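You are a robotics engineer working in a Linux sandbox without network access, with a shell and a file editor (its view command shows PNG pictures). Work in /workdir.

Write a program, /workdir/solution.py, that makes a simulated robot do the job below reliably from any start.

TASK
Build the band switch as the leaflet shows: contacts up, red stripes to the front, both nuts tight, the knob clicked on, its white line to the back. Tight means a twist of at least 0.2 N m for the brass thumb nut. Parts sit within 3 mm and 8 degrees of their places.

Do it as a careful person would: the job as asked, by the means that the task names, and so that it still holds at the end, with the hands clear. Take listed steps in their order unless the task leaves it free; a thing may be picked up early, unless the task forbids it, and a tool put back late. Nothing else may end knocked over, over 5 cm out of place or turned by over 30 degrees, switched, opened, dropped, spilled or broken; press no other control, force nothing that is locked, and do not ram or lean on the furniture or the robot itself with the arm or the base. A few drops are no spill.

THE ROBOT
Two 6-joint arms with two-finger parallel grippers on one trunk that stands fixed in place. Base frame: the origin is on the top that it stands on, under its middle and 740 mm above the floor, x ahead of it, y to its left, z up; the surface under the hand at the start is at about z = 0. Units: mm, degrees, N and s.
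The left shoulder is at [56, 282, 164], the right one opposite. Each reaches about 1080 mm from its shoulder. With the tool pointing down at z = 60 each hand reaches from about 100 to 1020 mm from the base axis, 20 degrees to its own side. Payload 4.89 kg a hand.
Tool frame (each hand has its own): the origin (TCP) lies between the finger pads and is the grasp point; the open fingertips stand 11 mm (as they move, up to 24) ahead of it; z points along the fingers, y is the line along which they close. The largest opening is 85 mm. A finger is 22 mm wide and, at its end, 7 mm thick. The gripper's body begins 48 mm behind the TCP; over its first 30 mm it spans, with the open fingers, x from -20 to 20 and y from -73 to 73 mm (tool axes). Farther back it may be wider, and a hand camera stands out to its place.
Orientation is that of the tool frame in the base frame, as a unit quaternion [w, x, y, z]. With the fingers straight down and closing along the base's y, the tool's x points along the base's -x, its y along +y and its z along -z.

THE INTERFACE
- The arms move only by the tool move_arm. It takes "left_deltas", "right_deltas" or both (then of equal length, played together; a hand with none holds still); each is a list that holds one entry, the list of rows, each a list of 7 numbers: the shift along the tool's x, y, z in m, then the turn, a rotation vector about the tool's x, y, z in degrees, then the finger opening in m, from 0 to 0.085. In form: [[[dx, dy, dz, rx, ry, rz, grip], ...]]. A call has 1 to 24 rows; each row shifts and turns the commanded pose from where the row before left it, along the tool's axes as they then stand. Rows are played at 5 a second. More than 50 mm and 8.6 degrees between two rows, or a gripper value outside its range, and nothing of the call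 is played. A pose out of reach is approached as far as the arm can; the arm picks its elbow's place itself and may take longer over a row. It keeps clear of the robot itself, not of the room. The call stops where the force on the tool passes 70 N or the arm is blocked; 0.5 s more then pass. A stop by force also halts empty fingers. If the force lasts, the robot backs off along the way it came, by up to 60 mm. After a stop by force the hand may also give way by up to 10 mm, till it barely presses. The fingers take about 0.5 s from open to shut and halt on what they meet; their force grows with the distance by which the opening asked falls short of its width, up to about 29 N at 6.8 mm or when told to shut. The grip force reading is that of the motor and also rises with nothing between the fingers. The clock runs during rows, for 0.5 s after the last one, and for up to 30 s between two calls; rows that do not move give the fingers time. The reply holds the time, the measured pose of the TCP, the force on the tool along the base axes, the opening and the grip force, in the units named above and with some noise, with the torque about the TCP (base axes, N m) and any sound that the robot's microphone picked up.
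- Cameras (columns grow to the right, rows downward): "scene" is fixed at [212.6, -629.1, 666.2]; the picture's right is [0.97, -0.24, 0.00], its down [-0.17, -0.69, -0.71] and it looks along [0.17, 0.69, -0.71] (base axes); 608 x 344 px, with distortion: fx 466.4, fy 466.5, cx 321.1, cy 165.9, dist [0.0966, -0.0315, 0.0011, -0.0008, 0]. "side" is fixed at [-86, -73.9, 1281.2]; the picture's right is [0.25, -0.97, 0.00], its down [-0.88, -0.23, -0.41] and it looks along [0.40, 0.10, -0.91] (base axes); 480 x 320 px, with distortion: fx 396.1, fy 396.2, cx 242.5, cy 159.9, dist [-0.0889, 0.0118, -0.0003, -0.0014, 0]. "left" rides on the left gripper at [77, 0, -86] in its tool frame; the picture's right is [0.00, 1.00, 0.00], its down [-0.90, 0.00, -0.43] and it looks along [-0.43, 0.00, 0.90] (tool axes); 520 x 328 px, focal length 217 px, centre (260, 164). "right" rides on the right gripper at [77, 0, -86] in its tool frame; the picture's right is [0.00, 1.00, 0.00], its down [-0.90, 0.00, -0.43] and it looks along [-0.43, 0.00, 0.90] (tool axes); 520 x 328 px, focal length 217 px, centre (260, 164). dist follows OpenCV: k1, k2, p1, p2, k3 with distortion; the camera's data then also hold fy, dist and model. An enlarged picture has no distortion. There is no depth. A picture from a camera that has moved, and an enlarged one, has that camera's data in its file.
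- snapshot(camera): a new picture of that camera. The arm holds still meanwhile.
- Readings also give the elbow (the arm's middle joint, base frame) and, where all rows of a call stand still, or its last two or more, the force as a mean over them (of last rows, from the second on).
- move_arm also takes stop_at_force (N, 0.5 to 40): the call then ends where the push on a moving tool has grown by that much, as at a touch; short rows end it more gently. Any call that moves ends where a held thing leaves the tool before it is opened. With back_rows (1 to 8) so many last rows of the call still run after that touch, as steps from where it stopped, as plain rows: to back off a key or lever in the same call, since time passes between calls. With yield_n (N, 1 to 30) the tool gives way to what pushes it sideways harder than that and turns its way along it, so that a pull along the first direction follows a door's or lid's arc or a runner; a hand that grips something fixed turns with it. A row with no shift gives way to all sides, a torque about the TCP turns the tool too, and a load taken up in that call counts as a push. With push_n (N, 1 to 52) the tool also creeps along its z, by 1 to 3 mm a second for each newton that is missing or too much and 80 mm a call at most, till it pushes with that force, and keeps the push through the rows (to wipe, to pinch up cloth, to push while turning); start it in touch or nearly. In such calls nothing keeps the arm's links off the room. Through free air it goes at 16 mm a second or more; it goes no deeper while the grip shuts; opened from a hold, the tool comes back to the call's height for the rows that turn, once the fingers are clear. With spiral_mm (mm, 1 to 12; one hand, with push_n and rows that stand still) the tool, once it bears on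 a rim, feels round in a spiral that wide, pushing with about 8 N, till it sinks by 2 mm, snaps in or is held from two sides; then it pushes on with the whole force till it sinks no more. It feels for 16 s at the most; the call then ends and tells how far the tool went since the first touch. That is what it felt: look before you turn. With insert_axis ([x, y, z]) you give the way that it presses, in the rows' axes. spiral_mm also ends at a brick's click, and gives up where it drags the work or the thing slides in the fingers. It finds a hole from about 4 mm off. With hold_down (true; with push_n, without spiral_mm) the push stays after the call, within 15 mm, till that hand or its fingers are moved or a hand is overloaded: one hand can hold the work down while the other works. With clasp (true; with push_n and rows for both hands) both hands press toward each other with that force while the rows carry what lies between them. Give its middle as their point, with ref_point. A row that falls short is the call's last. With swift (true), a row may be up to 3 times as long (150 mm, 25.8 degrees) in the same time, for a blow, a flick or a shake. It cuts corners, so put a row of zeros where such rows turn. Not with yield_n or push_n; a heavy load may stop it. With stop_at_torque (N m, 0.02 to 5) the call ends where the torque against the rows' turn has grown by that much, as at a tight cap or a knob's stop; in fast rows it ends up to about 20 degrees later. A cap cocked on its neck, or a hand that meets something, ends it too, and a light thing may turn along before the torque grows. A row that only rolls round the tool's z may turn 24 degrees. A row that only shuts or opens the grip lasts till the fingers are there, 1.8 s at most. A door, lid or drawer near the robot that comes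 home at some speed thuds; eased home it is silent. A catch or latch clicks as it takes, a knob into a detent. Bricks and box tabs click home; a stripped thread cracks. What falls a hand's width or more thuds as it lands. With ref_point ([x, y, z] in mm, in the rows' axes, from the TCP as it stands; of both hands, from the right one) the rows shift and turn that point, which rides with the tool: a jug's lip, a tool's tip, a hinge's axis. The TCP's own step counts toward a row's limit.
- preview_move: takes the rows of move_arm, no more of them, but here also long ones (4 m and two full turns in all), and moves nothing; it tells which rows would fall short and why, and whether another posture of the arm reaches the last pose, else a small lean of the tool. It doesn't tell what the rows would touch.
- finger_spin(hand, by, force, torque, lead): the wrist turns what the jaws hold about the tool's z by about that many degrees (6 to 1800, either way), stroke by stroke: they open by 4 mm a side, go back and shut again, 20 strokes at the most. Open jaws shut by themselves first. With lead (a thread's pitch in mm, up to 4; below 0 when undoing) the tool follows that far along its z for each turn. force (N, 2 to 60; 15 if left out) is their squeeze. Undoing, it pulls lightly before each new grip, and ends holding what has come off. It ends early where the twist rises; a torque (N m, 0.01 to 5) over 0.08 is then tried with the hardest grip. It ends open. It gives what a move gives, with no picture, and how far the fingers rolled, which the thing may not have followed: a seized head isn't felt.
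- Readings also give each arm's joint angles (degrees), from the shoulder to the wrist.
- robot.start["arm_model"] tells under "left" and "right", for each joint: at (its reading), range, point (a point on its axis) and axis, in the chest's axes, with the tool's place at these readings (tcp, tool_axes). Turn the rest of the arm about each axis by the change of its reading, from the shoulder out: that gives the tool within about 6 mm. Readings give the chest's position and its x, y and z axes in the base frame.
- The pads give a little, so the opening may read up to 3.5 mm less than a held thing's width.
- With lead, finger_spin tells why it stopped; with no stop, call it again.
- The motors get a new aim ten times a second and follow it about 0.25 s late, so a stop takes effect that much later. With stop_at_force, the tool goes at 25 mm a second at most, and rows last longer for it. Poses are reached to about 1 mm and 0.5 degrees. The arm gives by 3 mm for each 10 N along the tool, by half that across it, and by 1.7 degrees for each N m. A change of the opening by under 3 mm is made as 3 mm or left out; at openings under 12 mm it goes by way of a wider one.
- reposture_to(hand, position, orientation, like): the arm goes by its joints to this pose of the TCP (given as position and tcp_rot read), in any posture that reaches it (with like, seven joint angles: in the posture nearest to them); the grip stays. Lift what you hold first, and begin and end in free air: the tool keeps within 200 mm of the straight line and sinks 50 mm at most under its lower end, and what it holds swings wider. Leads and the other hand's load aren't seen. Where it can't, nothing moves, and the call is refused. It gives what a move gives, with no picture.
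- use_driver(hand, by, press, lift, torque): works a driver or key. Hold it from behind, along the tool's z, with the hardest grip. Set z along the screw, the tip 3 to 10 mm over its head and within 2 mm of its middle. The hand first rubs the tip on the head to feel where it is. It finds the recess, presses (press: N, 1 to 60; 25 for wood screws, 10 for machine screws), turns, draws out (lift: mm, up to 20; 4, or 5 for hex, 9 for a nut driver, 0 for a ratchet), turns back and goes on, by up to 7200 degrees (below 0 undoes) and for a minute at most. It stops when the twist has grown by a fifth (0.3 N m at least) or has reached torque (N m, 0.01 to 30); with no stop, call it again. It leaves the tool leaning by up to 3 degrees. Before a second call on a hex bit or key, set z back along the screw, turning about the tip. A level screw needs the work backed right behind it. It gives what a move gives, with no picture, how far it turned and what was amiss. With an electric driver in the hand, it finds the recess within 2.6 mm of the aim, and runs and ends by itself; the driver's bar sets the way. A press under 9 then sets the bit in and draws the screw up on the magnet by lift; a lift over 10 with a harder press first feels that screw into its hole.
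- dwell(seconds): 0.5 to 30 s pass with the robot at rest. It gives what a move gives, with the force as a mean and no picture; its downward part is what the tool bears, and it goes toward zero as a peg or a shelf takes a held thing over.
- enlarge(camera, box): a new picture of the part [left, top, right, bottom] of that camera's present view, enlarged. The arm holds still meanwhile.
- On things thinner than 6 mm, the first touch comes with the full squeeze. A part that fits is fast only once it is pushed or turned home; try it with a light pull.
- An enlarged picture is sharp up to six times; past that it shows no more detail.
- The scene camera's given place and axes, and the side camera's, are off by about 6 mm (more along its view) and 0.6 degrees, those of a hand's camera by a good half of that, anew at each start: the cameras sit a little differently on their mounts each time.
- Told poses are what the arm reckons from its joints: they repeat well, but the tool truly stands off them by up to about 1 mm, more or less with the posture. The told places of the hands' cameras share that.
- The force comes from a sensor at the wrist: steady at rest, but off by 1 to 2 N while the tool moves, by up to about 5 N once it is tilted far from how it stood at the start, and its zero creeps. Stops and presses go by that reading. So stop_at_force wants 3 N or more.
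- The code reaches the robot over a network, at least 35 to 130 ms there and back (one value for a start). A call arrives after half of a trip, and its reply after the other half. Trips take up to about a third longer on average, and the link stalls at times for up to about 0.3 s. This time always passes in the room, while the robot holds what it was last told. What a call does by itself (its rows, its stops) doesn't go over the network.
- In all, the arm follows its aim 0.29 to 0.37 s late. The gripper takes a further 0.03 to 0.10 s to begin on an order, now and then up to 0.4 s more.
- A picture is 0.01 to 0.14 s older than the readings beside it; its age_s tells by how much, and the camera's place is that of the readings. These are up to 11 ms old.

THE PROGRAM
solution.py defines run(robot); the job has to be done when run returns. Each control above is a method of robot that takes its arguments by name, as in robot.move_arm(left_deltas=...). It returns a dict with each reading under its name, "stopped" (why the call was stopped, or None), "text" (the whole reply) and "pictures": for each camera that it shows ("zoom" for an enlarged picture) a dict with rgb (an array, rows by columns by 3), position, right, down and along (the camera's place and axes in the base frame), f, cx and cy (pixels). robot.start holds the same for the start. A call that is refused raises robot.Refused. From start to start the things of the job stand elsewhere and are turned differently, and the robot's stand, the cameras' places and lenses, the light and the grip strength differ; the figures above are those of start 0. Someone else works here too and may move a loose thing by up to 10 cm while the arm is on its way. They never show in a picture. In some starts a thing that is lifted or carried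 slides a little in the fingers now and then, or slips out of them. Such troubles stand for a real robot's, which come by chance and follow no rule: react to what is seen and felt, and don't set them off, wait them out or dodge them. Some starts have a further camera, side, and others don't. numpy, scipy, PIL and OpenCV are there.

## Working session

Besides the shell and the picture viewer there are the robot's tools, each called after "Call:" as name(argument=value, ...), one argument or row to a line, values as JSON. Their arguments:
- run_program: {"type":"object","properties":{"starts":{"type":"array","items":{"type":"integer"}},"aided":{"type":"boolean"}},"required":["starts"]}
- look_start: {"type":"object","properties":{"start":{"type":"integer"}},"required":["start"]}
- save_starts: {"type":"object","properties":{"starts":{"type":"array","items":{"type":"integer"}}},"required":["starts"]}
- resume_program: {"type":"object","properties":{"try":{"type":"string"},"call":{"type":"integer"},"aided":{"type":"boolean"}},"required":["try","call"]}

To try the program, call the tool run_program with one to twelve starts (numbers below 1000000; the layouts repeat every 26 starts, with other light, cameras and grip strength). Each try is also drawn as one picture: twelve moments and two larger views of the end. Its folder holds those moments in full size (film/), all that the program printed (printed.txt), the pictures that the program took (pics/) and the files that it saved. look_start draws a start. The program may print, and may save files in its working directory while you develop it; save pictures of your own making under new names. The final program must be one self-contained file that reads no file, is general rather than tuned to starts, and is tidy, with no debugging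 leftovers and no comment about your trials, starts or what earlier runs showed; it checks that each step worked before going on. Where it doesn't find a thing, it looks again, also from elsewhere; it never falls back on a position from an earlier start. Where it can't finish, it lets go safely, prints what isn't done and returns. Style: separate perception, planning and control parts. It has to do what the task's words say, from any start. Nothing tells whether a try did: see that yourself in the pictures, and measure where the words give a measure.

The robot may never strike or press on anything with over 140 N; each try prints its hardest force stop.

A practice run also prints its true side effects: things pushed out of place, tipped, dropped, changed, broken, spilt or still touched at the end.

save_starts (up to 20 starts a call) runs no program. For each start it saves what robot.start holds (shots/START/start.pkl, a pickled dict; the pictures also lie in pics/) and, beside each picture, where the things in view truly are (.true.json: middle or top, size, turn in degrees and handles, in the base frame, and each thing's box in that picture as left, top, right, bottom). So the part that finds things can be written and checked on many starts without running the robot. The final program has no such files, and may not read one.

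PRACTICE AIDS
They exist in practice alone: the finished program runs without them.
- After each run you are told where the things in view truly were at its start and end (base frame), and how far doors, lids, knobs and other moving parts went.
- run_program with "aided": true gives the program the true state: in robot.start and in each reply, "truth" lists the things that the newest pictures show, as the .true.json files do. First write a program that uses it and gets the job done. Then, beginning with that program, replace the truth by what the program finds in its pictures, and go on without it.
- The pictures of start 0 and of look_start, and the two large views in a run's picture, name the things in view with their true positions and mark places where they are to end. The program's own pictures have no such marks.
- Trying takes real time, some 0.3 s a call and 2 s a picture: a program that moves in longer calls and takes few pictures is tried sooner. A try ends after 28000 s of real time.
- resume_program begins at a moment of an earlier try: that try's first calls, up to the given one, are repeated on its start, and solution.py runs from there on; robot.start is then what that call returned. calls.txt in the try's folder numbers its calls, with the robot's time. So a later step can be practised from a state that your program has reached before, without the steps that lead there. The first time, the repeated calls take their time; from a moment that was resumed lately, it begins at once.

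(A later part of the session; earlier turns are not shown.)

```bash
cd /workdir; cat build.sh; wc -l src/*.py; cat src/a_geometry.py src/b_perception.py
```

```text
#!/bin/bash
# usage: build.sh [extra files...]
cd /workdir; cat src/[a-z]_*.py "$@" > solution.py; python -c "import ast;ast.parse(open('solution.py').read())"; wc -l solution.py
  210 src/a_geometry.py
  374 src/b_perception.py
  192 src/c_planning.py
  424 src/d_control.py
 1200 total
"""Builds the band switch: spacers, wafers, dial plate, thumb nuts and knob, in the leaflet's order.

Units are mm, degrees and N, in the robot's base frame. The file has four parts: the parts' shapes,
perception (edge models fitted to hand camera pictures), planning (grasps and views) and control.
"""
from dataclasses import dataclass, field
from itertools import islice

import cv2
import numpy as np
from scipy.optimize import least_squares
from scipy.spatial.transform import Rotation

# ======================================================================================== shapes

UP = np.array([0., 0., 1.])
TOOL_DOWN = np.diag([-1., 1., -1.])


def vec(*values):
    return np.array(values, float)


def euler(yaw=0., pitch=0., roll=0.):
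    return Rotation.from_euler('ZYX', [yaw, pitch, roll], degrees=True).as_matrix()


def spin(rotvec):
    return Rotation.from_rotvec(rotvec, degrees=True).as_matrix()


def wrap(angle):
    return (angle + 180.) % 360. - 180.


def norm(v, axis=None):
    return np.linalg.norm(v, axis=axis)


@dataclass
class Pose:
    p: np.ndarray
    R: np.ndarray = field(default_factory=lambda: np.eye(3))

    def __matmul__(self, other):
        return Pose(self.at(other.p), self.R @ other.R)

    def at(self, points):
        return np.asarray(points, float) @ self.R.T + self.p

    def inverse(self):
        return Pose(-self.R.T @ self.p, self.R.T)

    def shifted(self, by):
        return Pose(self.p + by, self.R)

    @property
    def yaw(self):
        return np.degrees(np.arctan2(self.R[1, 0], self.R[0, 0]))

    @property
    def tilt(self):
        return np.degrees(np.arccos(np.clip(self.R[2, 2], -1, 1)))


def arc(x, y, z, radius, count, start=0., end=360.):
    """Edge samples, each a row of point and tangent."""
    a = np.radians(start + (end - start) * (np.arange(count) + .5) / count)
    return np.c_[x + radius * np.cos(a), y + radius * np.sin(a), z + 0 * a, -np.sin(a), np.cos(a), 0 * a]


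def line(a, b, count):
    a, b = vec(*a), vec(*b)
    t = (np.arange(count)[:, None] + .5) / count
    return np.c_[a + t * (b - a), np.tile((b - a) / norm(b - a), (count, 1))]


def box(x, y, z, half_x, half_y, pitch, corner=2.):
    sides = []
    for s in (-1, 1):
        reach_x, reach_y = half_x - corner, half_y - corner
        sides.append(line((x + s * half_x, y - reach_y, z), (x + s * half_x, y + reach_y, z), int(2 * half_y / pitch)))
        sides.append(line((x - reach_x, y + s * half_y, z), (x + reach_x, y + s * half_y, z), int(2 * half_x / pitch)))
    return np.vstack(sides)


@dataclass(eq=False)
class Kind:
    """A kind of part. Its origin is the middle of its underside; x points to the switch's back.

    face: the edges of its top. supports: the heights that it may rest at. boss: the height of a
    narrower foot. period: the turn after which it looks the same, 0 if it is round. upright: for a
    part that has fallen on its side, its kind when it stands.
    """
    name: str
    width: float
    length: float
    height: float
    face: np.ndarray
    supports: tuple = (0.,)
    bore: float = 0.
    boss: float = 0.
    period: float = 0.
    upright: 'Kind' = None

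    @property
    def flat(self):
        return self.height < self.width / 5

    def edges(self, eye):
        """The edges that an eye at this point of the part's own frame sees."""
        if self.flat:
            return self.face
        if self.upright:
            fall = Pose(vec(0, -self.length / 2, self.width / 2), euler(0, 0, -90))
            edges = self.upright.edges(fall.inverse().at(eye))
            return np.c_[fall.at(edges[:, :3]), edges[:, 3:] @ fall.R.T]
        radius, off_axis = self.width / 2, norm(eye[:2])
        near, far = (self.height, 0.) if eye[2] > self.height / 2 else (0., self.height)
        end_on = not 0 < eye[2] < self.height
        found = [self.face if near else arc(0, 0, near, radius, 48)] if end_on else []
        for z in ([far] if end_on else [near, far]):
            rim = arc(0, 0, max(z, self.boss), radius, 48)
            found.append(rim[rim[:, :2] @ eye[:2] > radius * (radius + 3)])
        if end_on and self.bore:
            rim = arc(0, 0, far, self.bore, 32)
            through = rim[:, :2] + (eye[:2] - rim[:, :2]) * (near - far) / (eye[2] - far)
            found.append(rim[norm(through, 1) < self.bore - .3])
        if off_axis > 4 * radius:
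            for s in (-1, 1):
                a = np.arctan2(eye[1], eye[0]) + s * np.arccos(radius / off_axis)
                x, y = radius * np.cos(a), radius * np.sin(a)
                found.append(line((x, y, self.boss), (x, y, self.height), 12))
        return np.vstack(found)


ROD_Y, ROD_TOP, SHAFT_TOP = 40., 90., 103.


def holes(z, middle):
    return [arc(0, 0, z, middle, 14)] + [arc(0, s * ROD_Y, z, 3., 14) for s in (-1, 1)]


def wafer_face():
    z, slope = 5., np.arcsin(18 / ROD_Y)
    c, s, a = np.cos(slope), np.sin(slope), np.degrees(slope)
    flanks = [line((i * 28 * c, j * 28 * s, z), (i * 10 * c, j * (ROD_Y + 10 * s), z), 12)
              for i in (-1, 1) for j in (-1, 1)]
    ends = [arc(0, ROD_Y, z, 10, 10, a, 180 - a), arc(0, -ROD_Y, z, 10, 10, a - 180, -a)]
    waist = [arc(0, 0, z, 28, 6, -a, a), arc(0, 0, z, 28, 6, 180 - a, 180 + a)]
    return np.vstack(flanks + ends + waist + holes(z, 3.5))


def tube_face(radius, bore, z):
    return np.vstack([arc(0, 0, z, radius, 48), arc(0, 0, z, bore, 32)])


def knob_face():
    return np.vstack([arc(0, 0, 22, 14.7, 60)] + [line((1, y, 22), (13, y, 22), 10) for y in (-1.2, 1.2)])


def dial_face():
    return np.vstack([box(0, 0, 3, 28, 53, 3, corner=5)] + holes(3, 3.5))


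def on_its_side(kind):
    outline = box(0, 0, kind.width / 2, kind.width / 2, kind.height / 2, 1, corner=.5)
    return Kind('fallen ' + kind.name, kind.width, kind.height, kind.width, outline, kind.supports, period=180,
                upright=kind)


MAT, PEG_BOARD, WAFER_REST = 0., 8., 18.
BRASS_SPACER = Kind('short brass spacer', 14, 14, 14, tube_face(7, 3, 14), (PEG_BOARD, MAT), bore=3)
LONG_SPACER = Kind('long white spacer', 14, 14, 20, tube_face(7, 3, 20), (PEG_BOARD, MAT), bore=3)
WHITE_WAFER = Kind('white wafer', 56, 100, 5, wafer_face(), (WAFER_REST, MAT), period=180)
BROWN_WAFER = Kind('brown wafer', 56, 100, 5, wafer_face(), (WAFER_REST, MAT), period=180)
DIAL = Kind('dial plate', 56, 106, 3, dial_face(), (WAFER_REST, MAT), period=360)
NUT = Kind('thumb nut', 25.1, 25.1, 13, tube_face(12.55, 2.8, 13), bore=2.8, boss=4)
KNOB = Kind('knob', 29.4, 29.4, 22, knob_face(), period=360)
FALLEN = {kind: on_its_side(kind) for kind in (BRASS_SPACER, LONG_SPACER)}
BASE_PLATE = np.vstack([box(0, 0, 14, 28.5, 51.5, 4), box(-22, 0, 14, 4, 18, 3, corner=1)])
FRAME = Kind('switch frame', 90, 140, 14, np.vstack([box(0, 0, 12, 45, 70, 6), BASE_PLATE]), period=360)
CLAMPS = Kind('clamps at the ends of the frame', 24, 184, 10, None)
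POST_TIPS = np.vstack([arc(0, y, ROD_TOP, 1.5, 16) for y in (-ROD_Y, ROD_Y)] + [arc(0, 0, SHAFT_TOP, 1.8, 16)])


@dataclass
class Step:
    """A part's place on the frame. Heights are of its underside: seat when done, rest before it is fastened."""
    kind: Kind
    y: float
    seat: float
    rest: float = None

    def __post_init__(self):
        self.rest = self.rest or self.seat
        self.post_top = ROD_TOP if self.y else SHAFT_TOP

    def __str__(self):
        return self.kind.name + (' on the %s rod' % ('left' if self.y > 0 else 'right') if self.y else '')


def on_both_rods(kind, *heights):
    return [Step(kind, y, *heights) for y in (-ROD_Y, ROD_Y)]


LEAFLET = [*on_both_rods(BRASS_SPACER, 14), Step(WHITE_WAFER, 0, 28), *on_both_rods(LONG_SPACER, 33),
           Step(BROWN_WAFER, 0, 53), *on_both_rods(LONG_SPACER, 58), Step(DIAL, 0, 78),
           *on_both_rods(NUT, 81, 85.6), Step(KNOB, 0, 87, 88.6)]

# ==================================================================================== perception

CAMERA_MOUNT = Pose(vec(77, 0, -86), np.array([[0, -.9026, -.4305], [1, 0, 0], [0, -.4305, .9026]]))


class View:
    """A hand camera picture with the tool's pose; the mount is the camera's pose on the tool."""

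    def __init__(self, picture, tcp, mount, mat=None):
        told = Rotation.from_matrix(np.stack([picture[k] for k in ('right', 'down', 'along')], 1)).as_matrix()
        self.tool = Pose(tcp, told @ CAMERA_MOUNT.R.T)
        self.camera = self.tool @ mount
        self.rgb, self.f, self.centre = picture['rgb'], picture['f'], vec(picture['cx'], picture['cy'])
        self.tones = cv2.GaussianBlur(self.rgb.astype(np.float32) + 4, (0, 0), .8)
        thin = self.tones[::8, ::8].reshape(-1, 3)
        self.mat = np.median(np.log(thin[:, ::2] / thin[:, 1:2]), 0) if mat is None else mat

    def project(self, points):
        d = (points - self.camera.p) @ self.camera.R
        return d[..., :2] / np.maximum(d[..., 2:], 1.) * self.f + self.centre

    def shows(self, pixels, margin=3):
        return np.all((pixels > margin) & (pixels < vec(*self.rgb.shape[1::-1]) - margin), -1)

    def scale(self, point):
        """Pixels for each mm at this point."""
        return self.f / max((point - self.camera.p) @ self.camera.R[:, 2], 1.)

    def sample(self, pixels):
        q = (pixels - .5).astype(np.float32)
        return cv2.remap(self.tones, q[..., 0], q[..., 1], cv2.INTER_LINEAR, borderMode=cv2.BORDER_REPLICATE)

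    def colours(self, points):
        return self.sample(self.project(points)[None])[0]


def stitch(tiles):
    """Joins enlarged pictures from one camera pose into one picture."""
    f = tiles[0]['f']
    spans = [(-vec(t['cx'], t['cy']) * f / t['f'], vec(*t['rgb'].shape[1::-1]) * f / t['f']) for t in tiles]
    low = np.min([corner for corner, _ in spans], 0)
    size = tuple(int(n) for n in np.max([corner + extent for corner, extent in spans], 0) - low)
    rgb = np.zeros((size[1], size[0], 3), np.uint8)
    for tile, (corner, _) in zip(tiles, spans):
        k = f / tile['f']
        shift = corner - low + (k - 1) / 2
        cv2.warpAffine(tile['rgb'], np.array([[k, 0, shift[0]], [0, k, shift[1]]]), size, rgb,
                       cv2.INTER_LINEAR, cv2.BORDER_TRANSPARENT)
    return dict(tiles[0], rgb=rgb, cx=-low[0], cy=-low[1])


def edge_field(view, grid, step):
    """Edge direction (as a doubled angle) and strength on a level grid of points."""
    pixels = view.project(grid)
    blur = max(.7, .8 / (step * view.scale(grid.mean((0, 1)))))
    tones = cv2.GaussianBlur(np.sqrt(view.sample(pixels)), (0, 0), blur)
    gx, gy = (cv2.Sobel(tones, cv2.CV_32F, *d) / 8 for d in ((1, 0), (0, 1)))
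    along, across, power = (gx * gx - gy * gy).sum(2), 2 * (gx * gy).sum(2), (gx * gx + gy * gy).sum(2)
    seen = view.shows(pixels)
    return np.dstack([along, across]) * (seen / (power + .03))[..., None].astype(np.float32), seen


def search(views, edges, middle, half, step, yaws=(0,), least=.4, most=8, apart=12.):
    """Level poses about middle (x, y, z of the part's origin) at which the edges match the views best."""
    reach = int(norm(edges[:, :2], 1).max() / step) + 2
    xs, ys = (c + step * np.arange(-n, n + 1) for c, n in zip(middle, (np.ones(2) * half / step).astype(int) + reach))
    grid = np.stack([*np.meshgrid(xs, ys), np.full((len(ys), len(xs)), middle[2] + np.median(edges[:, 2]))], -1)
    fields, seen = zip(*(edge_field(view, grid, step) for view in views))
    mean = (np.sum(fields, 0) / np.maximum(np.sum(seen, 0), 1)[..., None]).astype(np.float32)
    best, best_yaw = None, None
    for yaw in yaws:
        points, tangents = edges[:, :3] @ euler(yaw).T, edges[:, 3:] @ euler(yaw).T
        doubled = 2 * np.arctan2(tangents[:, 1], tangents[:, 0])
        template = np.zeros((2 * reach + 1, 2 * reach + 1, 2), np.float32)
        cells = np.round(points[:, :2] / step).astype(int) + reach
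        np.add.at(template, (cells[:, 1], cells[:, 0]), -np.c_[np.cos(doubled), np.sin(doubled)] / len(edges))
        score = cv2.matchTemplate(mean, template, cv2.TM_CCORR)
        if best is None:
            best, best_yaw = score, np.full(score.shape, float(yaw))
        best_yaw[score > best] = yaw
        best = np.maximum(best, score)
    found = []
    while len(found) < most and best.max() > least:
        i, j = np.unravel_index(best.argmax(), best.shape)
        found.append(Pose(vec(xs[j + reach], ys[i + reach], middle[2]), euler(best_yaw[i, j])))
        cv2.circle(best, (int(j), int(i)), int(apart / step), -1., -1)
    return found


def match_edges(view, pose, edges, reach):
    """For each model edge the nearest strong picture edge within reach (mm): points, pixels, normals, gaps."""
    points = pose.at(edges[:, :3])
    pixels = view.project(points)
    tangent = view.project(points + .05 * edges[:, 3:] @ pose.R.T) - pixels
    tangent /= norm(tangent, 1)[:, None] + 1e-9
    normal = tangent[:, ::-1] * (1, -1)
    span = max(reach * view.scale(points.mean(0)), 1.5)
    steps = np.arange(-np.ceil(2 * span) - 3, np.ceil(2 * span) + 4) / 2
    across = pixels[:, None] + steps[:, None] * normal[:, None]
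    profile = np.mean([view.sample(across + k * tangent[:, None]) for k in (-1.5, 0, 1.5)], 0)
    slope = norm((profile[:, 4:] - profile[:, :-4]) / np.sqrt(profile.mean(1, keepdims=True)), 2) / 4
    steps = steps[2:-2]
    peak = (slope[:, 1:-1] >= slope[:, :-2]) & (slope[:, 1:-1] >= slope[:, 2:])
    i = np.argmax(peak * np.sqrt(slope[:, 1:-1]) * np.exp(-.7 * (steps[1:-1] / span) ** 2), 1) + 1
    a, b, c = (slope[np.arange(len(i)), i + k] for k in (-1, 0, 1))
    gap = steps[i] + .5 * np.clip(.5 * (a - c) / np.minimum(a - 2 * b + c, -1e-6), -1, 1)
    shown = view.shows(pixels)
    good = shown & (b >= a) & (b >= c) & (b > .15)
    return Matches(edges[good, :3], (pixels + gap[:, None] * normal)[good], normal[good], gap[good], shown.sum())


@dataclass
class Matches:
    points: np.ndarray
    pixels: np.ndarray
    normals: np.ndarray
    gaps: np.ndarray
    shown: int

    def misfit(self, view, pose):
        return ((view.project(pose.at(self.points)) - self.pixels) * self.normals).sum(1)


def agreement(views, pose, edges_for):
    """The share of a model's edges that the pictures bear out."""
    hits = shown = total = 0
    for view in views:
        edges = edges_for(pose.inverse().at(view.camera.p))
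        matches = match_edges(view, pose, edges, .8)
        hits += (abs(matches.gaps) < max(1., .3 * view.scale(pose.p))).sum()
        shown, total = shown + matches.shown, max(total, len(edges))
    return hits / max(shown, .7 * total)


def fit(views, pose, edges_for, freedom, reaches, axes=np.eye(3), pivot=vec(0, 0, 0)):
    """Refines a pose. Freedom: the likely shifts along, and turns about, the given axes (0 for none)."""
    freedom = vec(*freedom)
    free, centre = freedom > 0, pose.at(pivot)

    def moved(x):
        change = np.zeros(6)
        change[free] = x * freedom[free]
        turn = spin(axes @ change[3:])
        return Pose(centre + axes @ change[:3] + turn @ (pose.p - centre), turn @ pose.R)

    x = np.zeros(free.sum())
    for reach in reaches:
        now = moved(x)
        matched = [(view, match_edges(view, now, edges_for(now.inverse().at(view.camera.p)), reach)) for view in views]

        def residuals(x):
            trial = moved(x)
            gaps = np.concatenate([m.misfit(view, trial) / view.scale(centre) for view, m in matched]) / (reach / 4)
            return np.r_[np.sign(gaps) * np.sqrt(np.log1p(gaps ** 2)), x]

        x = least_squares(residuals, x, diff_step=1e-3, max_nfev=15).x
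    return moved(x)


def calibrate(views, frame):
    """The camera's mount and the frame's pose from views of the frame from several sides."""
    matched = []
    for view in views:
        found = search([view], FRAME.face, frame.p, 25, 1., frame.yaw + np.arange(-6, 7, 2), least=.25, most=1)
        if found:
            pose = fit([view], found[0], FRAME.edges, (5, 5, 10, 1, 1, 3), (4, 2, 1))
            matched.append((view, match_edges(view, pose, FRAME.face, 1.)))
    if len(matched) < 3:
        return None

    def unpack(x):
        return CAMERA_MOUNT @ Pose(x[:3], spin(x[3:6])), Pose(frame.p * (1, 1, 0) + x[6:9], euler(frame.yaw + x[9]))

    def residuals(x):
        mount, pose = unpack(x)
        for view, _ in matched:
            view.camera = view.tool @ mount
        priors = x * (.03, .03, .03, .3, .3, .3, 0, 0, .5, 0)
        return np.concatenate([m.misfit(view, pose) for view, m in matched] + [priors])

    x = least_squares(residuals, np.zeros(10), loss='soft_l1').x
    edges = np.vstack([FRAME.face, POST_TIPS])
    for reach in (1.5, .8, .8):
        residuals(x)
        matched = [(view, match_edges(view, unpack(x)[1], edges, reach)) for view, _ in matched]
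        x = least_squares(residuals, x, loss='cauchy', f_scale=.5).x
    residuals(x)
    mount, pose = unpack(x)
    return (mount, pose) if agreement([view for view, _ in matched], pose, FRAME.edges) > .6 else None


def tints(view, points):
    """The colours at these points against the mat's: logs of red and of blue over green."""
    colours = view.colours(points)
    return np.log(colours[:, ::2] / colours[:, 1:2]) - view.mat


def tint(view, points):
    return np.median(tints(view, points), 0)


def on_mat(view, points):
    return tint(view, points)[0] < .22


def is_bare(view, point, radius):
    """Whether the view shows nothing but the mat within this radius of point."""
    points = point + np.vstack([arc(0, 0, 0, r, int(r))[:, :3] for r in np.arange(4, radius, 6)])
    return view.shows(view.project(points)).all() and abs(tints(view, points)).max() < .2


def face_forward(view, pose, z):
    """The pose turned so that the red stripe lies on its -x side, and how red that stripe is."""
    redness = [tint(view, pose.at(line((x, -14, z), (x, 14, z), 9)[:, :3]))[0] for x in (-22.5, 22.5)]
    return (pose if redness[0] > redness[1] else pose @ Pose(np.zeros(3), euler(180))), abs(redness[0] - redness[1])


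def find_frame(views, middle, half):
    for pose in search(views, FRAME.face, vec(*middle, 0), half, 2., np.arange(-90, 90, 4), least=.3, most=3, apart=40):
        for view in views:
            seen = fit([view], pose, FRAME.edges, (5, 5, 8, 0, 0, 3), (5, 3, 2))
            seen, redness = face_forward(view, seen, FRAME.height)
            if agreement([view], seen, FRAME.edges) > .6 and redness > .25:
                return Pose(seen.p * (1, 1, 0), seen.R)
    return None


def track_frame(view, frame, covered):
    """The frame's pose again, as it has a little play in its holder; None if it is not there."""
    edges = POST_TIPS if covered else np.vstack([BASE_PLATE, POST_TIPS])
    frame = fit([view], frame, lambda eye: edges, (.5, .5, 0, 0, 0, .3), (1.2, .8, .6))
    return frame if max(agreement([view], frame, lambda eye: e) for e in (edges, POST_TIPS)) > .3 else None


@dataclass(eq=False)
class Part:
    kind: Kind
    pose: Pose
    quality: float = 0.

    def covers(self, point, margin=0.):
        local = abs(self.pose.inverse().at(point))
        return local[0] < self.kind.width / 2 + margin and local[1] < self.kind.length / 2 + margin


def top_tint(view, kind, pose):
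    if kind.flat:
        patches = [arc(0, y, kind.height, 6, 10)[:, :3] for y in (-36, 36)]
    elif kind.upright:
        patches = [arc(0, 0, kind.height - 1, 4, 16)[:, :3]]
    else:
        patches = [arc(0, 0, kind.height, (kind.width / 2 + kind.bore) / 2, 16)[:, :3]]
    return tint(view, pose.at(np.vstack(patches)))


def has_colour(view, kind, pose):
    """Whether the part's top has the colours of its kind, and not the mat's."""
    if kind is KNOB:
        left, mark, right = (view.colours(pose.at(line((2, y, 22), (12, y, 22), 8)[:, :3])).mean(1) for y in (-3, 0, 3))
        return np.median(mark / np.maximum(left, right)) > 1.15
    red, blue = top_tint(view, kind, pose)
    return blue - red > .25 if kind is DIAL else red > .08


def tell_wafers_apart(views, wafers):
    """The wafers differ only in colour, and glare pales the brown one, so two are judged against each other."""
    brownness = [np.mean([top_tint(view, part.kind, part.pose) @ (2, -1) for view in views
                          if view.shows(view.project(part.pose.p))]) for part in wafers]
    limit = np.mean(brownness) if len(wafers) == 2 else .47
    for part, value in zip(wafers, brownness):
        part.kind = BROWN_WAFER if value > limit else WHITE_WAFER


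def locate(views, kind, pose, coarse=1.):
    """Fits a part that lies level at about this pose; None if it doesn't look like its kind.

    Each view is fitted alone; a wrong height shows as a parallax between them and lowers the quality.
    """
    views = [view for view in views if view.shows(view.project(pose.p + kind.height * UP))]
    freedom = (2, 2, 0, 0, 0, 5 * bool(kind.period))
    fits = [(view, fit([view], pose, kind.edges, freedom, (2 * coarse, coarse, .6))) for view in views]
    if 2 * sum(has_colour(view, kind, seen) for view, seen in fits) < max(len(fits), 1):
        return None
    baseline = views[0].camera.p - views[-1].camera.p
    parallax = abs((fits[0][1].p - fits[-1][1].p) @ baseline) / (norm(baseline) + 1)
    quality = np.mean([agreement([view], seen, kind.edges) for view, seen in fits]) - parallax / 8
    pose = Pose(np.mean([seen.p for _, seen in fits], 0), fits[0][1].R)
    if kind is DIAL:
        pose = max((face_forward(view, pose, kind.height) for view in views), key=lambda turned: turned[1])[0]
    if not kind.flat and on_mat(views[0], pose.at(arc(0, 0, 0, kind.width, 24)[:, :3])) != (pose.p[2] < PEG_BOARD / 2):
        quality -= .15
    return Part(kind, pose, quality)


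def find_parts(views, kinds, middle, half, frame):
    """The loose parts of these kinds that the views show about middle."""
    found = []
    for kind in (kind for kind in kinds if kind is not WHITE_WAFER):
        step = 1.5 if kind.flat else .7
        yaws = np.arange(0, 180, 3) if kind.flat else np.arange(0, kind.period or 1, 12)
        for support in kind.supports:
            for pose in search(views, kind.face, vec(*middle, support), half, step, yaws, least=.33, most=14,
                               apart=kind.width * .8):
                part = locate(views, kind, pose, step * 1.3)
                if part and part.quality > .5:
                    found.append(part)
    kept = [Part(FRAME, frame), Part(CLAMPS, frame)]
    for part in sorted(found, key=lambda part: (not part.kind.flat, -part.quality)):
        if not any(other.covers(part.pose.p, .45 * min(part.kind.width, 20)) for other in kept):
            kept.append(part)
    if WHITE_WAFER in kinds:
        tell_wafers_apart(views, [part for part in kept if part.kind is BROWN_WAFER])
    return kept[2:]


def look_closely(view, part):
    """The part's exact pose from a close view; None if it is no longer there."""
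    kind = part.kind
    yaws = part.pose.yaw + np.arange(-6, 7, 2) if kind.period else (0,)
    for pose in search([view], kind.face, part.pose.p, 6, .7 if kind.flat else .35, yaws, least=.25, most=1):
        seen = locate([view], kind, pose)
        if seen and seen.quality > .45:
            depth = fit([view], seen.pose, kind.edges, (2, 2, 6, 0, 0, 0), (1., .6)).p[2] - seen.pose.p[2]
            return seen if abs(depth) < 3.5 else None
    return None


def held_pose(view, kind, grip):
    """The held part's pose on the tool, as it may have slid in the fingers, and how well it matches."""
    expected, top = view.tool @ grip, kind.height * UP
    yaws = expected.yaw + np.arange(-12, 13, 2) if kind.period else (0,)
    starts = [expected]
    for pose in search([view], kind.face, expected.at(top) - top, 12, .7 if kind.flat else .3, yaws, .2, 1):
        turned = euler(pose.yaw - expected.yaw if kind.period else 0) @ expected.R
        starts.append(Pose(pose.at(top) - turned @ top, turned))

    def face(eye):
        return kind.face

    def refined(pose, rise):
        freedom = (4, 4, rise, 6 * kind.flat, 2 * kind.flat, 6 * bool(kind.period))
        return fit([view], pose, face, freedom, (2, 1, .6), pose.R, top)

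    pose = max((refined(start, 4) for start in starts), key=lambda pose: agreement([view], pose, face))
    rise = pose.p[2] - expected.p[2]
    if not kind.flat and abs(rise) < 2:
        sight = pose.at(top) - view.camera.p
        pose = refined(pose.shifted(-rise * sight / sight[2]), 0)
    return view.tool.inverse() @ pose, agreement([view], pose, face)


def sits_at(view, frame, step, height):
    """Whether the step's part is on its post at this height, level and turned the right way."""
    kind = step.kind

    def outline(eye):
        edges = kind.edges(eye)
        return edges if kind is KNOB else edges[norm(edges[:, :2], 1) > 4]

    freedom = (.5, .5, 1.5, 1.5 * kind.flat, 1.5 * kind.flat, 4 * (kind is KNOB))
    poses = [fit([view], frame @ Pose(vec(0, step.y, height + rise)), outline, freedom, (1.5, 1., .6))
             for rise in (0, 4, 8, 12)]
    pose = max(poses, key=lambda pose: agreement([view], pose, outline))
    if kind is DIAL:
        pose = face_forward(view, pose, kind.height)[0]
    local, blur = frame.inverse() @ pose, 3 if kind.flat or kind is NUT else 6.5
    return (agreement([view], pose, outline) > .45 and abs(local.p[2] - height) < blur and local.tilt < 6
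            and abs(local.yaw) < 7 and (kind is not KNOB or has_colour(view, kind, pose)))


def angle_between(a, b):
    return np.degrees(Rotation.from_matrix(a.R.T @ b.R).magnitude())
```

```bash
cd /workdir; cat src/c_planning.py
```

```text
# ====================================================================================== planning

LEAN = 35.
CARRY_HEIGHT = 116.
TRAVEL_HEIGHT = 160.
LOWEST_PLATE = 44.
PARKS = {'left': (500., 330., 450.), 'right': (400., -320., 330.)}
SURVEYS = [('right', (340, -150)), ('left', (315, 260)), ('left', (320, 60)), ('right', (250, -40)),
           ('left', (240, 160)), ('right', (400, -330)), ('left', (400, 430))]
SURVEY_AREA = (215, 260)


@dataclass
class Aim:
    """A pose of the tool as a place and yaw, lean and roll. The yaw is not wrapped, as the wrist isn't."""
    p: np.ndarray
    angles: np.ndarray

    @classmethod
    def of(cls, pose, near_yaw):
        angles = Rotation.from_matrix(pose.R @ TOOL_DOWN).as_euler('ZYX', degrees=True)
        angles[0] = near_yaw + wrap(angles[0] - near_yaw)
        return cls(pose.p, angles)

    @property
    def pose(self):
        return Pose(self.p, euler(*self.angles) @ TOOL_DOWN)

    def raised(self, by):
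        return Aim(self.p + by * UP, self.angles)

    def at_least(self, height):
        return self.raised(max(0., height - self.p[2]))


def rows_through(aims, opening, step, turn):
    """Rows for move_arm that lead from the first aim through the others."""
    rows, last = [], aims[0].pose
    for a, b in zip(aims, aims[1:]):
        count = int(np.ceil(max(norm(b.p - a.p) / step, abs(b.angles - a.angles).sum() / turn, 1e-3)))
        for t in np.arange(1, count + 1) / count:
            pose = Aim(a.p + t * (b.p - a.p), a.angles + t * (b.angles - a.angles)).pose
            change, last = last.inverse() @ pose, pose
            rows.append([*change.p / 1000, *Rotation.from_matrix(change.R).as_rotvec(degrees=True), opening / 1000])
    return [[float(v) for v in row] for row in rows]


def route(start, goal, height):
    """Up, across and down again."""
    return [start.at_least(height), goal.at_least(height), goal]


def viewpoint(target, distance, yaw, lean):
    """The tool's aim that shows target from this distance, clear of the fingers."""
    aim = Aim(np.zeros(3), vec(yaw, lean, 0))
    camera = aim.pose @ CAMERA_MOUNT
    return Aim(target - camera.at(distance * vec(0, -.2, .98)), aim.angles)


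def survey_aims(middle):
    return [Aim(vec(middle[0] + 60, middle[1] + y, 350), vec(0, 12, 0)) for y in (-70, 70)]


def calibration_aims(frame):
    return [viewpoint(frame.p + 45 * UP, distance, yaw, lean)
            for yaw, lean, distance in ((0, -18, 220), (90, 22, 230), (0, 15, 200), (-90, 22, 230))]


def checking_aims(target, yaw):
    return [viewpoint(target, 170, yaw + turn, lean).at_least(TRAVEL_HEIGHT)
            for turn, lean in ((0, LEAN), (-30, 25), (30, 25), (0, 12))]


def rubbing_aims(centre, radius=1.1, press=1.1, count=22):
    """A spiral out from centre and a step back to it, pressed down by a little more at each step."""
    shares = np.arange(1, count) / count
    offsets = [euler(60 * count * t) @ vec(radius * min(1, 1.25 * t), 0, -press * min(1, .4 + t)) for t in shares]
    return [Aim(centre.p + offset, centre.angles) for offset in (*offsets, -press * UP)]


def release_height(step):
    """How low the hand can bring the part. A plate slides the rest of the way, as the gripper would meet a rod."""
    return max(step.rest, LOWEST_PLATE * step.kind.flat)


def fingertip(opening):
    """How far the fingertips stand ahead of the TCP."""
    return float(np.interp(opening, [0, 14, 28, 56, 85], [23.9, 24.3, 23.7, 19.6, 11]))


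def grip_for(kind, side_yaw, lean, room_below):
    """The part's pose on the tool, with the fingers as deep as the room below its underside lets them."""
    s, c = np.sin(np.radians(lean)), np.cos(np.radians(lean))
    tool = Aim(np.zeros(3), vec(side_yaw, lean, 0)).pose
    tip = euler(side_yaw) @ vec((-4 if kind.upright else -9) * s, 0, 1.5 - room_below + 11 * abs(s))
    return Pose(tip - tool.R[:, 2] * fingertip(kind.width), tool.R).inverse()


def hand_points(opening):
    """Points all over the fingers, the gripper's body and the camera, in the tool's frame."""
    half, tip = opening / 2, fingertip(opening)
    blocks = [((-11, half, tip - 20), (11, half + 8, tip)), ((-12, half, tip - 40), (12, half + 16, tip - 20)),
              ((-20, half, -48), (20, half + 30, tip - 40)), ((-20, 0, -78), (20, max(half + 30, 55), -48)),
              ((-45, 0, -200), (45, 50, -78)), ((45, 0, -105), (100, 30, -70))]
    points = np.vstack([np.stack(np.meshgrid(*(np.linspace(a, b, int((b - a) / 9) + 2) for a, b in zip(low, high))), -1)
                        .reshape(-1, 3) for low, high in blocks])
    return np.vstack([points, points * (1, -1, 1)])


def obstacles(frame, parts):
    """Boxes, each as a pose and its half extents: the stack, the leaflet's slope behind it, the frame, the parts."""
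    boxes = [(frame, vec(28, 53, SHAFT_TOP + 6)), (frame @ Pose(vec(325, 0, 133), euler(0, -53)), vec(170, 240, 8))]
    return boxes + [(part.pose, vec(part.kind.width / 2, part.kind.length / 2, part.kind.height))
                    for part in (Part(FRAME, frame), Part(CLAMPS, frame), *parts)]


def clearance(points, boxes):
    return min(norm(np.maximum(abs(pose.inverse().at(points)) - half, 0), 1).min() for pose, half in boxes)


@dataclass
class Plan:
    """How one hand takes a part and sets it in: its grip and the tool's yaw at both ends."""
    side: str
    grip: Pose
    opening: float
    take_yaw: float
    place_yaw: float
    lean: float
    cost: float = 0.

    def take(self, part):
        pose = part.pose
        if not part.kind.period:
            pose = Pose(pose.p, euler(self.take_yaw - self.place_yaw))
        elif part.kind.period == 180 and abs(wrap(Aim.of(pose @ self.grip.inverse(), 0).angles[0] - self.take_yaw)) > 90:
            pose = pose @ Pose(np.zeros(3), euler(180))
        return Aim.of(pose @ self.grip.inverse(), self.take_yaw)

    def place(self, frame, step, height):
        return Aim.of(frame @ Pose(vec(0, step.y, height)) @ self.grip.inverse(), self.place_yaw)


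def grasps(part, step):
    """The grips for a part, each with the tool's lean and its yaws where it takes and places the part."""
    kind = part.kind
    on_rails = kind.flat and part.pose.p[2] > WAFER_REST / 2
    for place_yaw in ([90 * np.sign(step.y)] if step.y else [-90, 90]):
        if kind.period:
            yaws = [part.pose.yaw + place_yaw + kind.period * k for k in range(-3, 4)]
        else:
            yaws = np.arange(-180, 226, 15)
        for lean in ((45, LEAN, 0) if kind.upright else (LEAN, 20, 0)):
            grip = grip_for(kind, place_yaw, lean, 9 * on_rails)
            yield from ((grip, lean, yaw, place_yaw) for yaw in yaws if -181 < yaw < 226)


def plans_for(part, step, frame, others, failed):
    """Ways to take this part, with their costs. The tool leans so that its camera looks down the part's hole.

    failed: poses of the tool at which the fingers did not get hold.
    """
    kind, boxes = part.kind, obstacles(frame, others)
    opening = kind.width + (10 if kind.upright else 16)
    points = np.vstack([hand_points(opening), hand_points(kind.width)])
    plans = []
    for grip, lean, yaw, place_yaw in grasps(part, step):
        tool = Plan('', grip, opening, yaw, place_yaw, lean).take(part).pose
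        room = min(clearance(tool.shifted(z * UP).at(points), boxes) for z in (0, 30))
        if room < 2:
            continue
        cost = abs(yaw - place_yaw) / 90 + max(0., 10 - room) / 2 + 2 * (1 - part.quality)
        cost += 15 - lean / 8 if kind.upright else (LEAN - lean) / 8
        cost += max(0., (tool.at((0, 0, -200))[0] - 520) / 30)
        cost += sum(max(0., 8 - angle_between(tool, old) / 6) for old in failed if norm(tool.p - old.p) < 25)
        for side, sign in (('left', 1), ('right', -1)):
            across = max(0., -sign * (part.pose.p[1] - frame.p[1] - 50) / 30) + (place_yaw * sign > 0) / 2
            plans.append(Plan(side, grip, opening, yaw, place_yaw, lean, cost + across))
    return plans


def set_down_aims(views, near, lean, frame, parts):
    """Aims from which the tool can lower a small part onto the bare mat, the nearest first."""
    boxes, points = obstacles(frame, parts), hand_points(40)
    spots = [vec(x, y, 0) + frame.p * (1, 1, 0) for x in range(-60, 141, 20) for y in range(-360, 361, 20)]
    for spot in sorted(spots, key=lambda spot: norm(spot[:2] - near)):
        if clearance(spot[None], boxes) > 45 and all(is_bare(view, spot, 36) for view in views):
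            for yaw in (90, -90):
                aim = Aim(spot + 26 * UP, vec(yaw, lean, 0))
                if clearance(aim.pose.at(points), boxes) > 12:
                    yield aim.raised(25)
```

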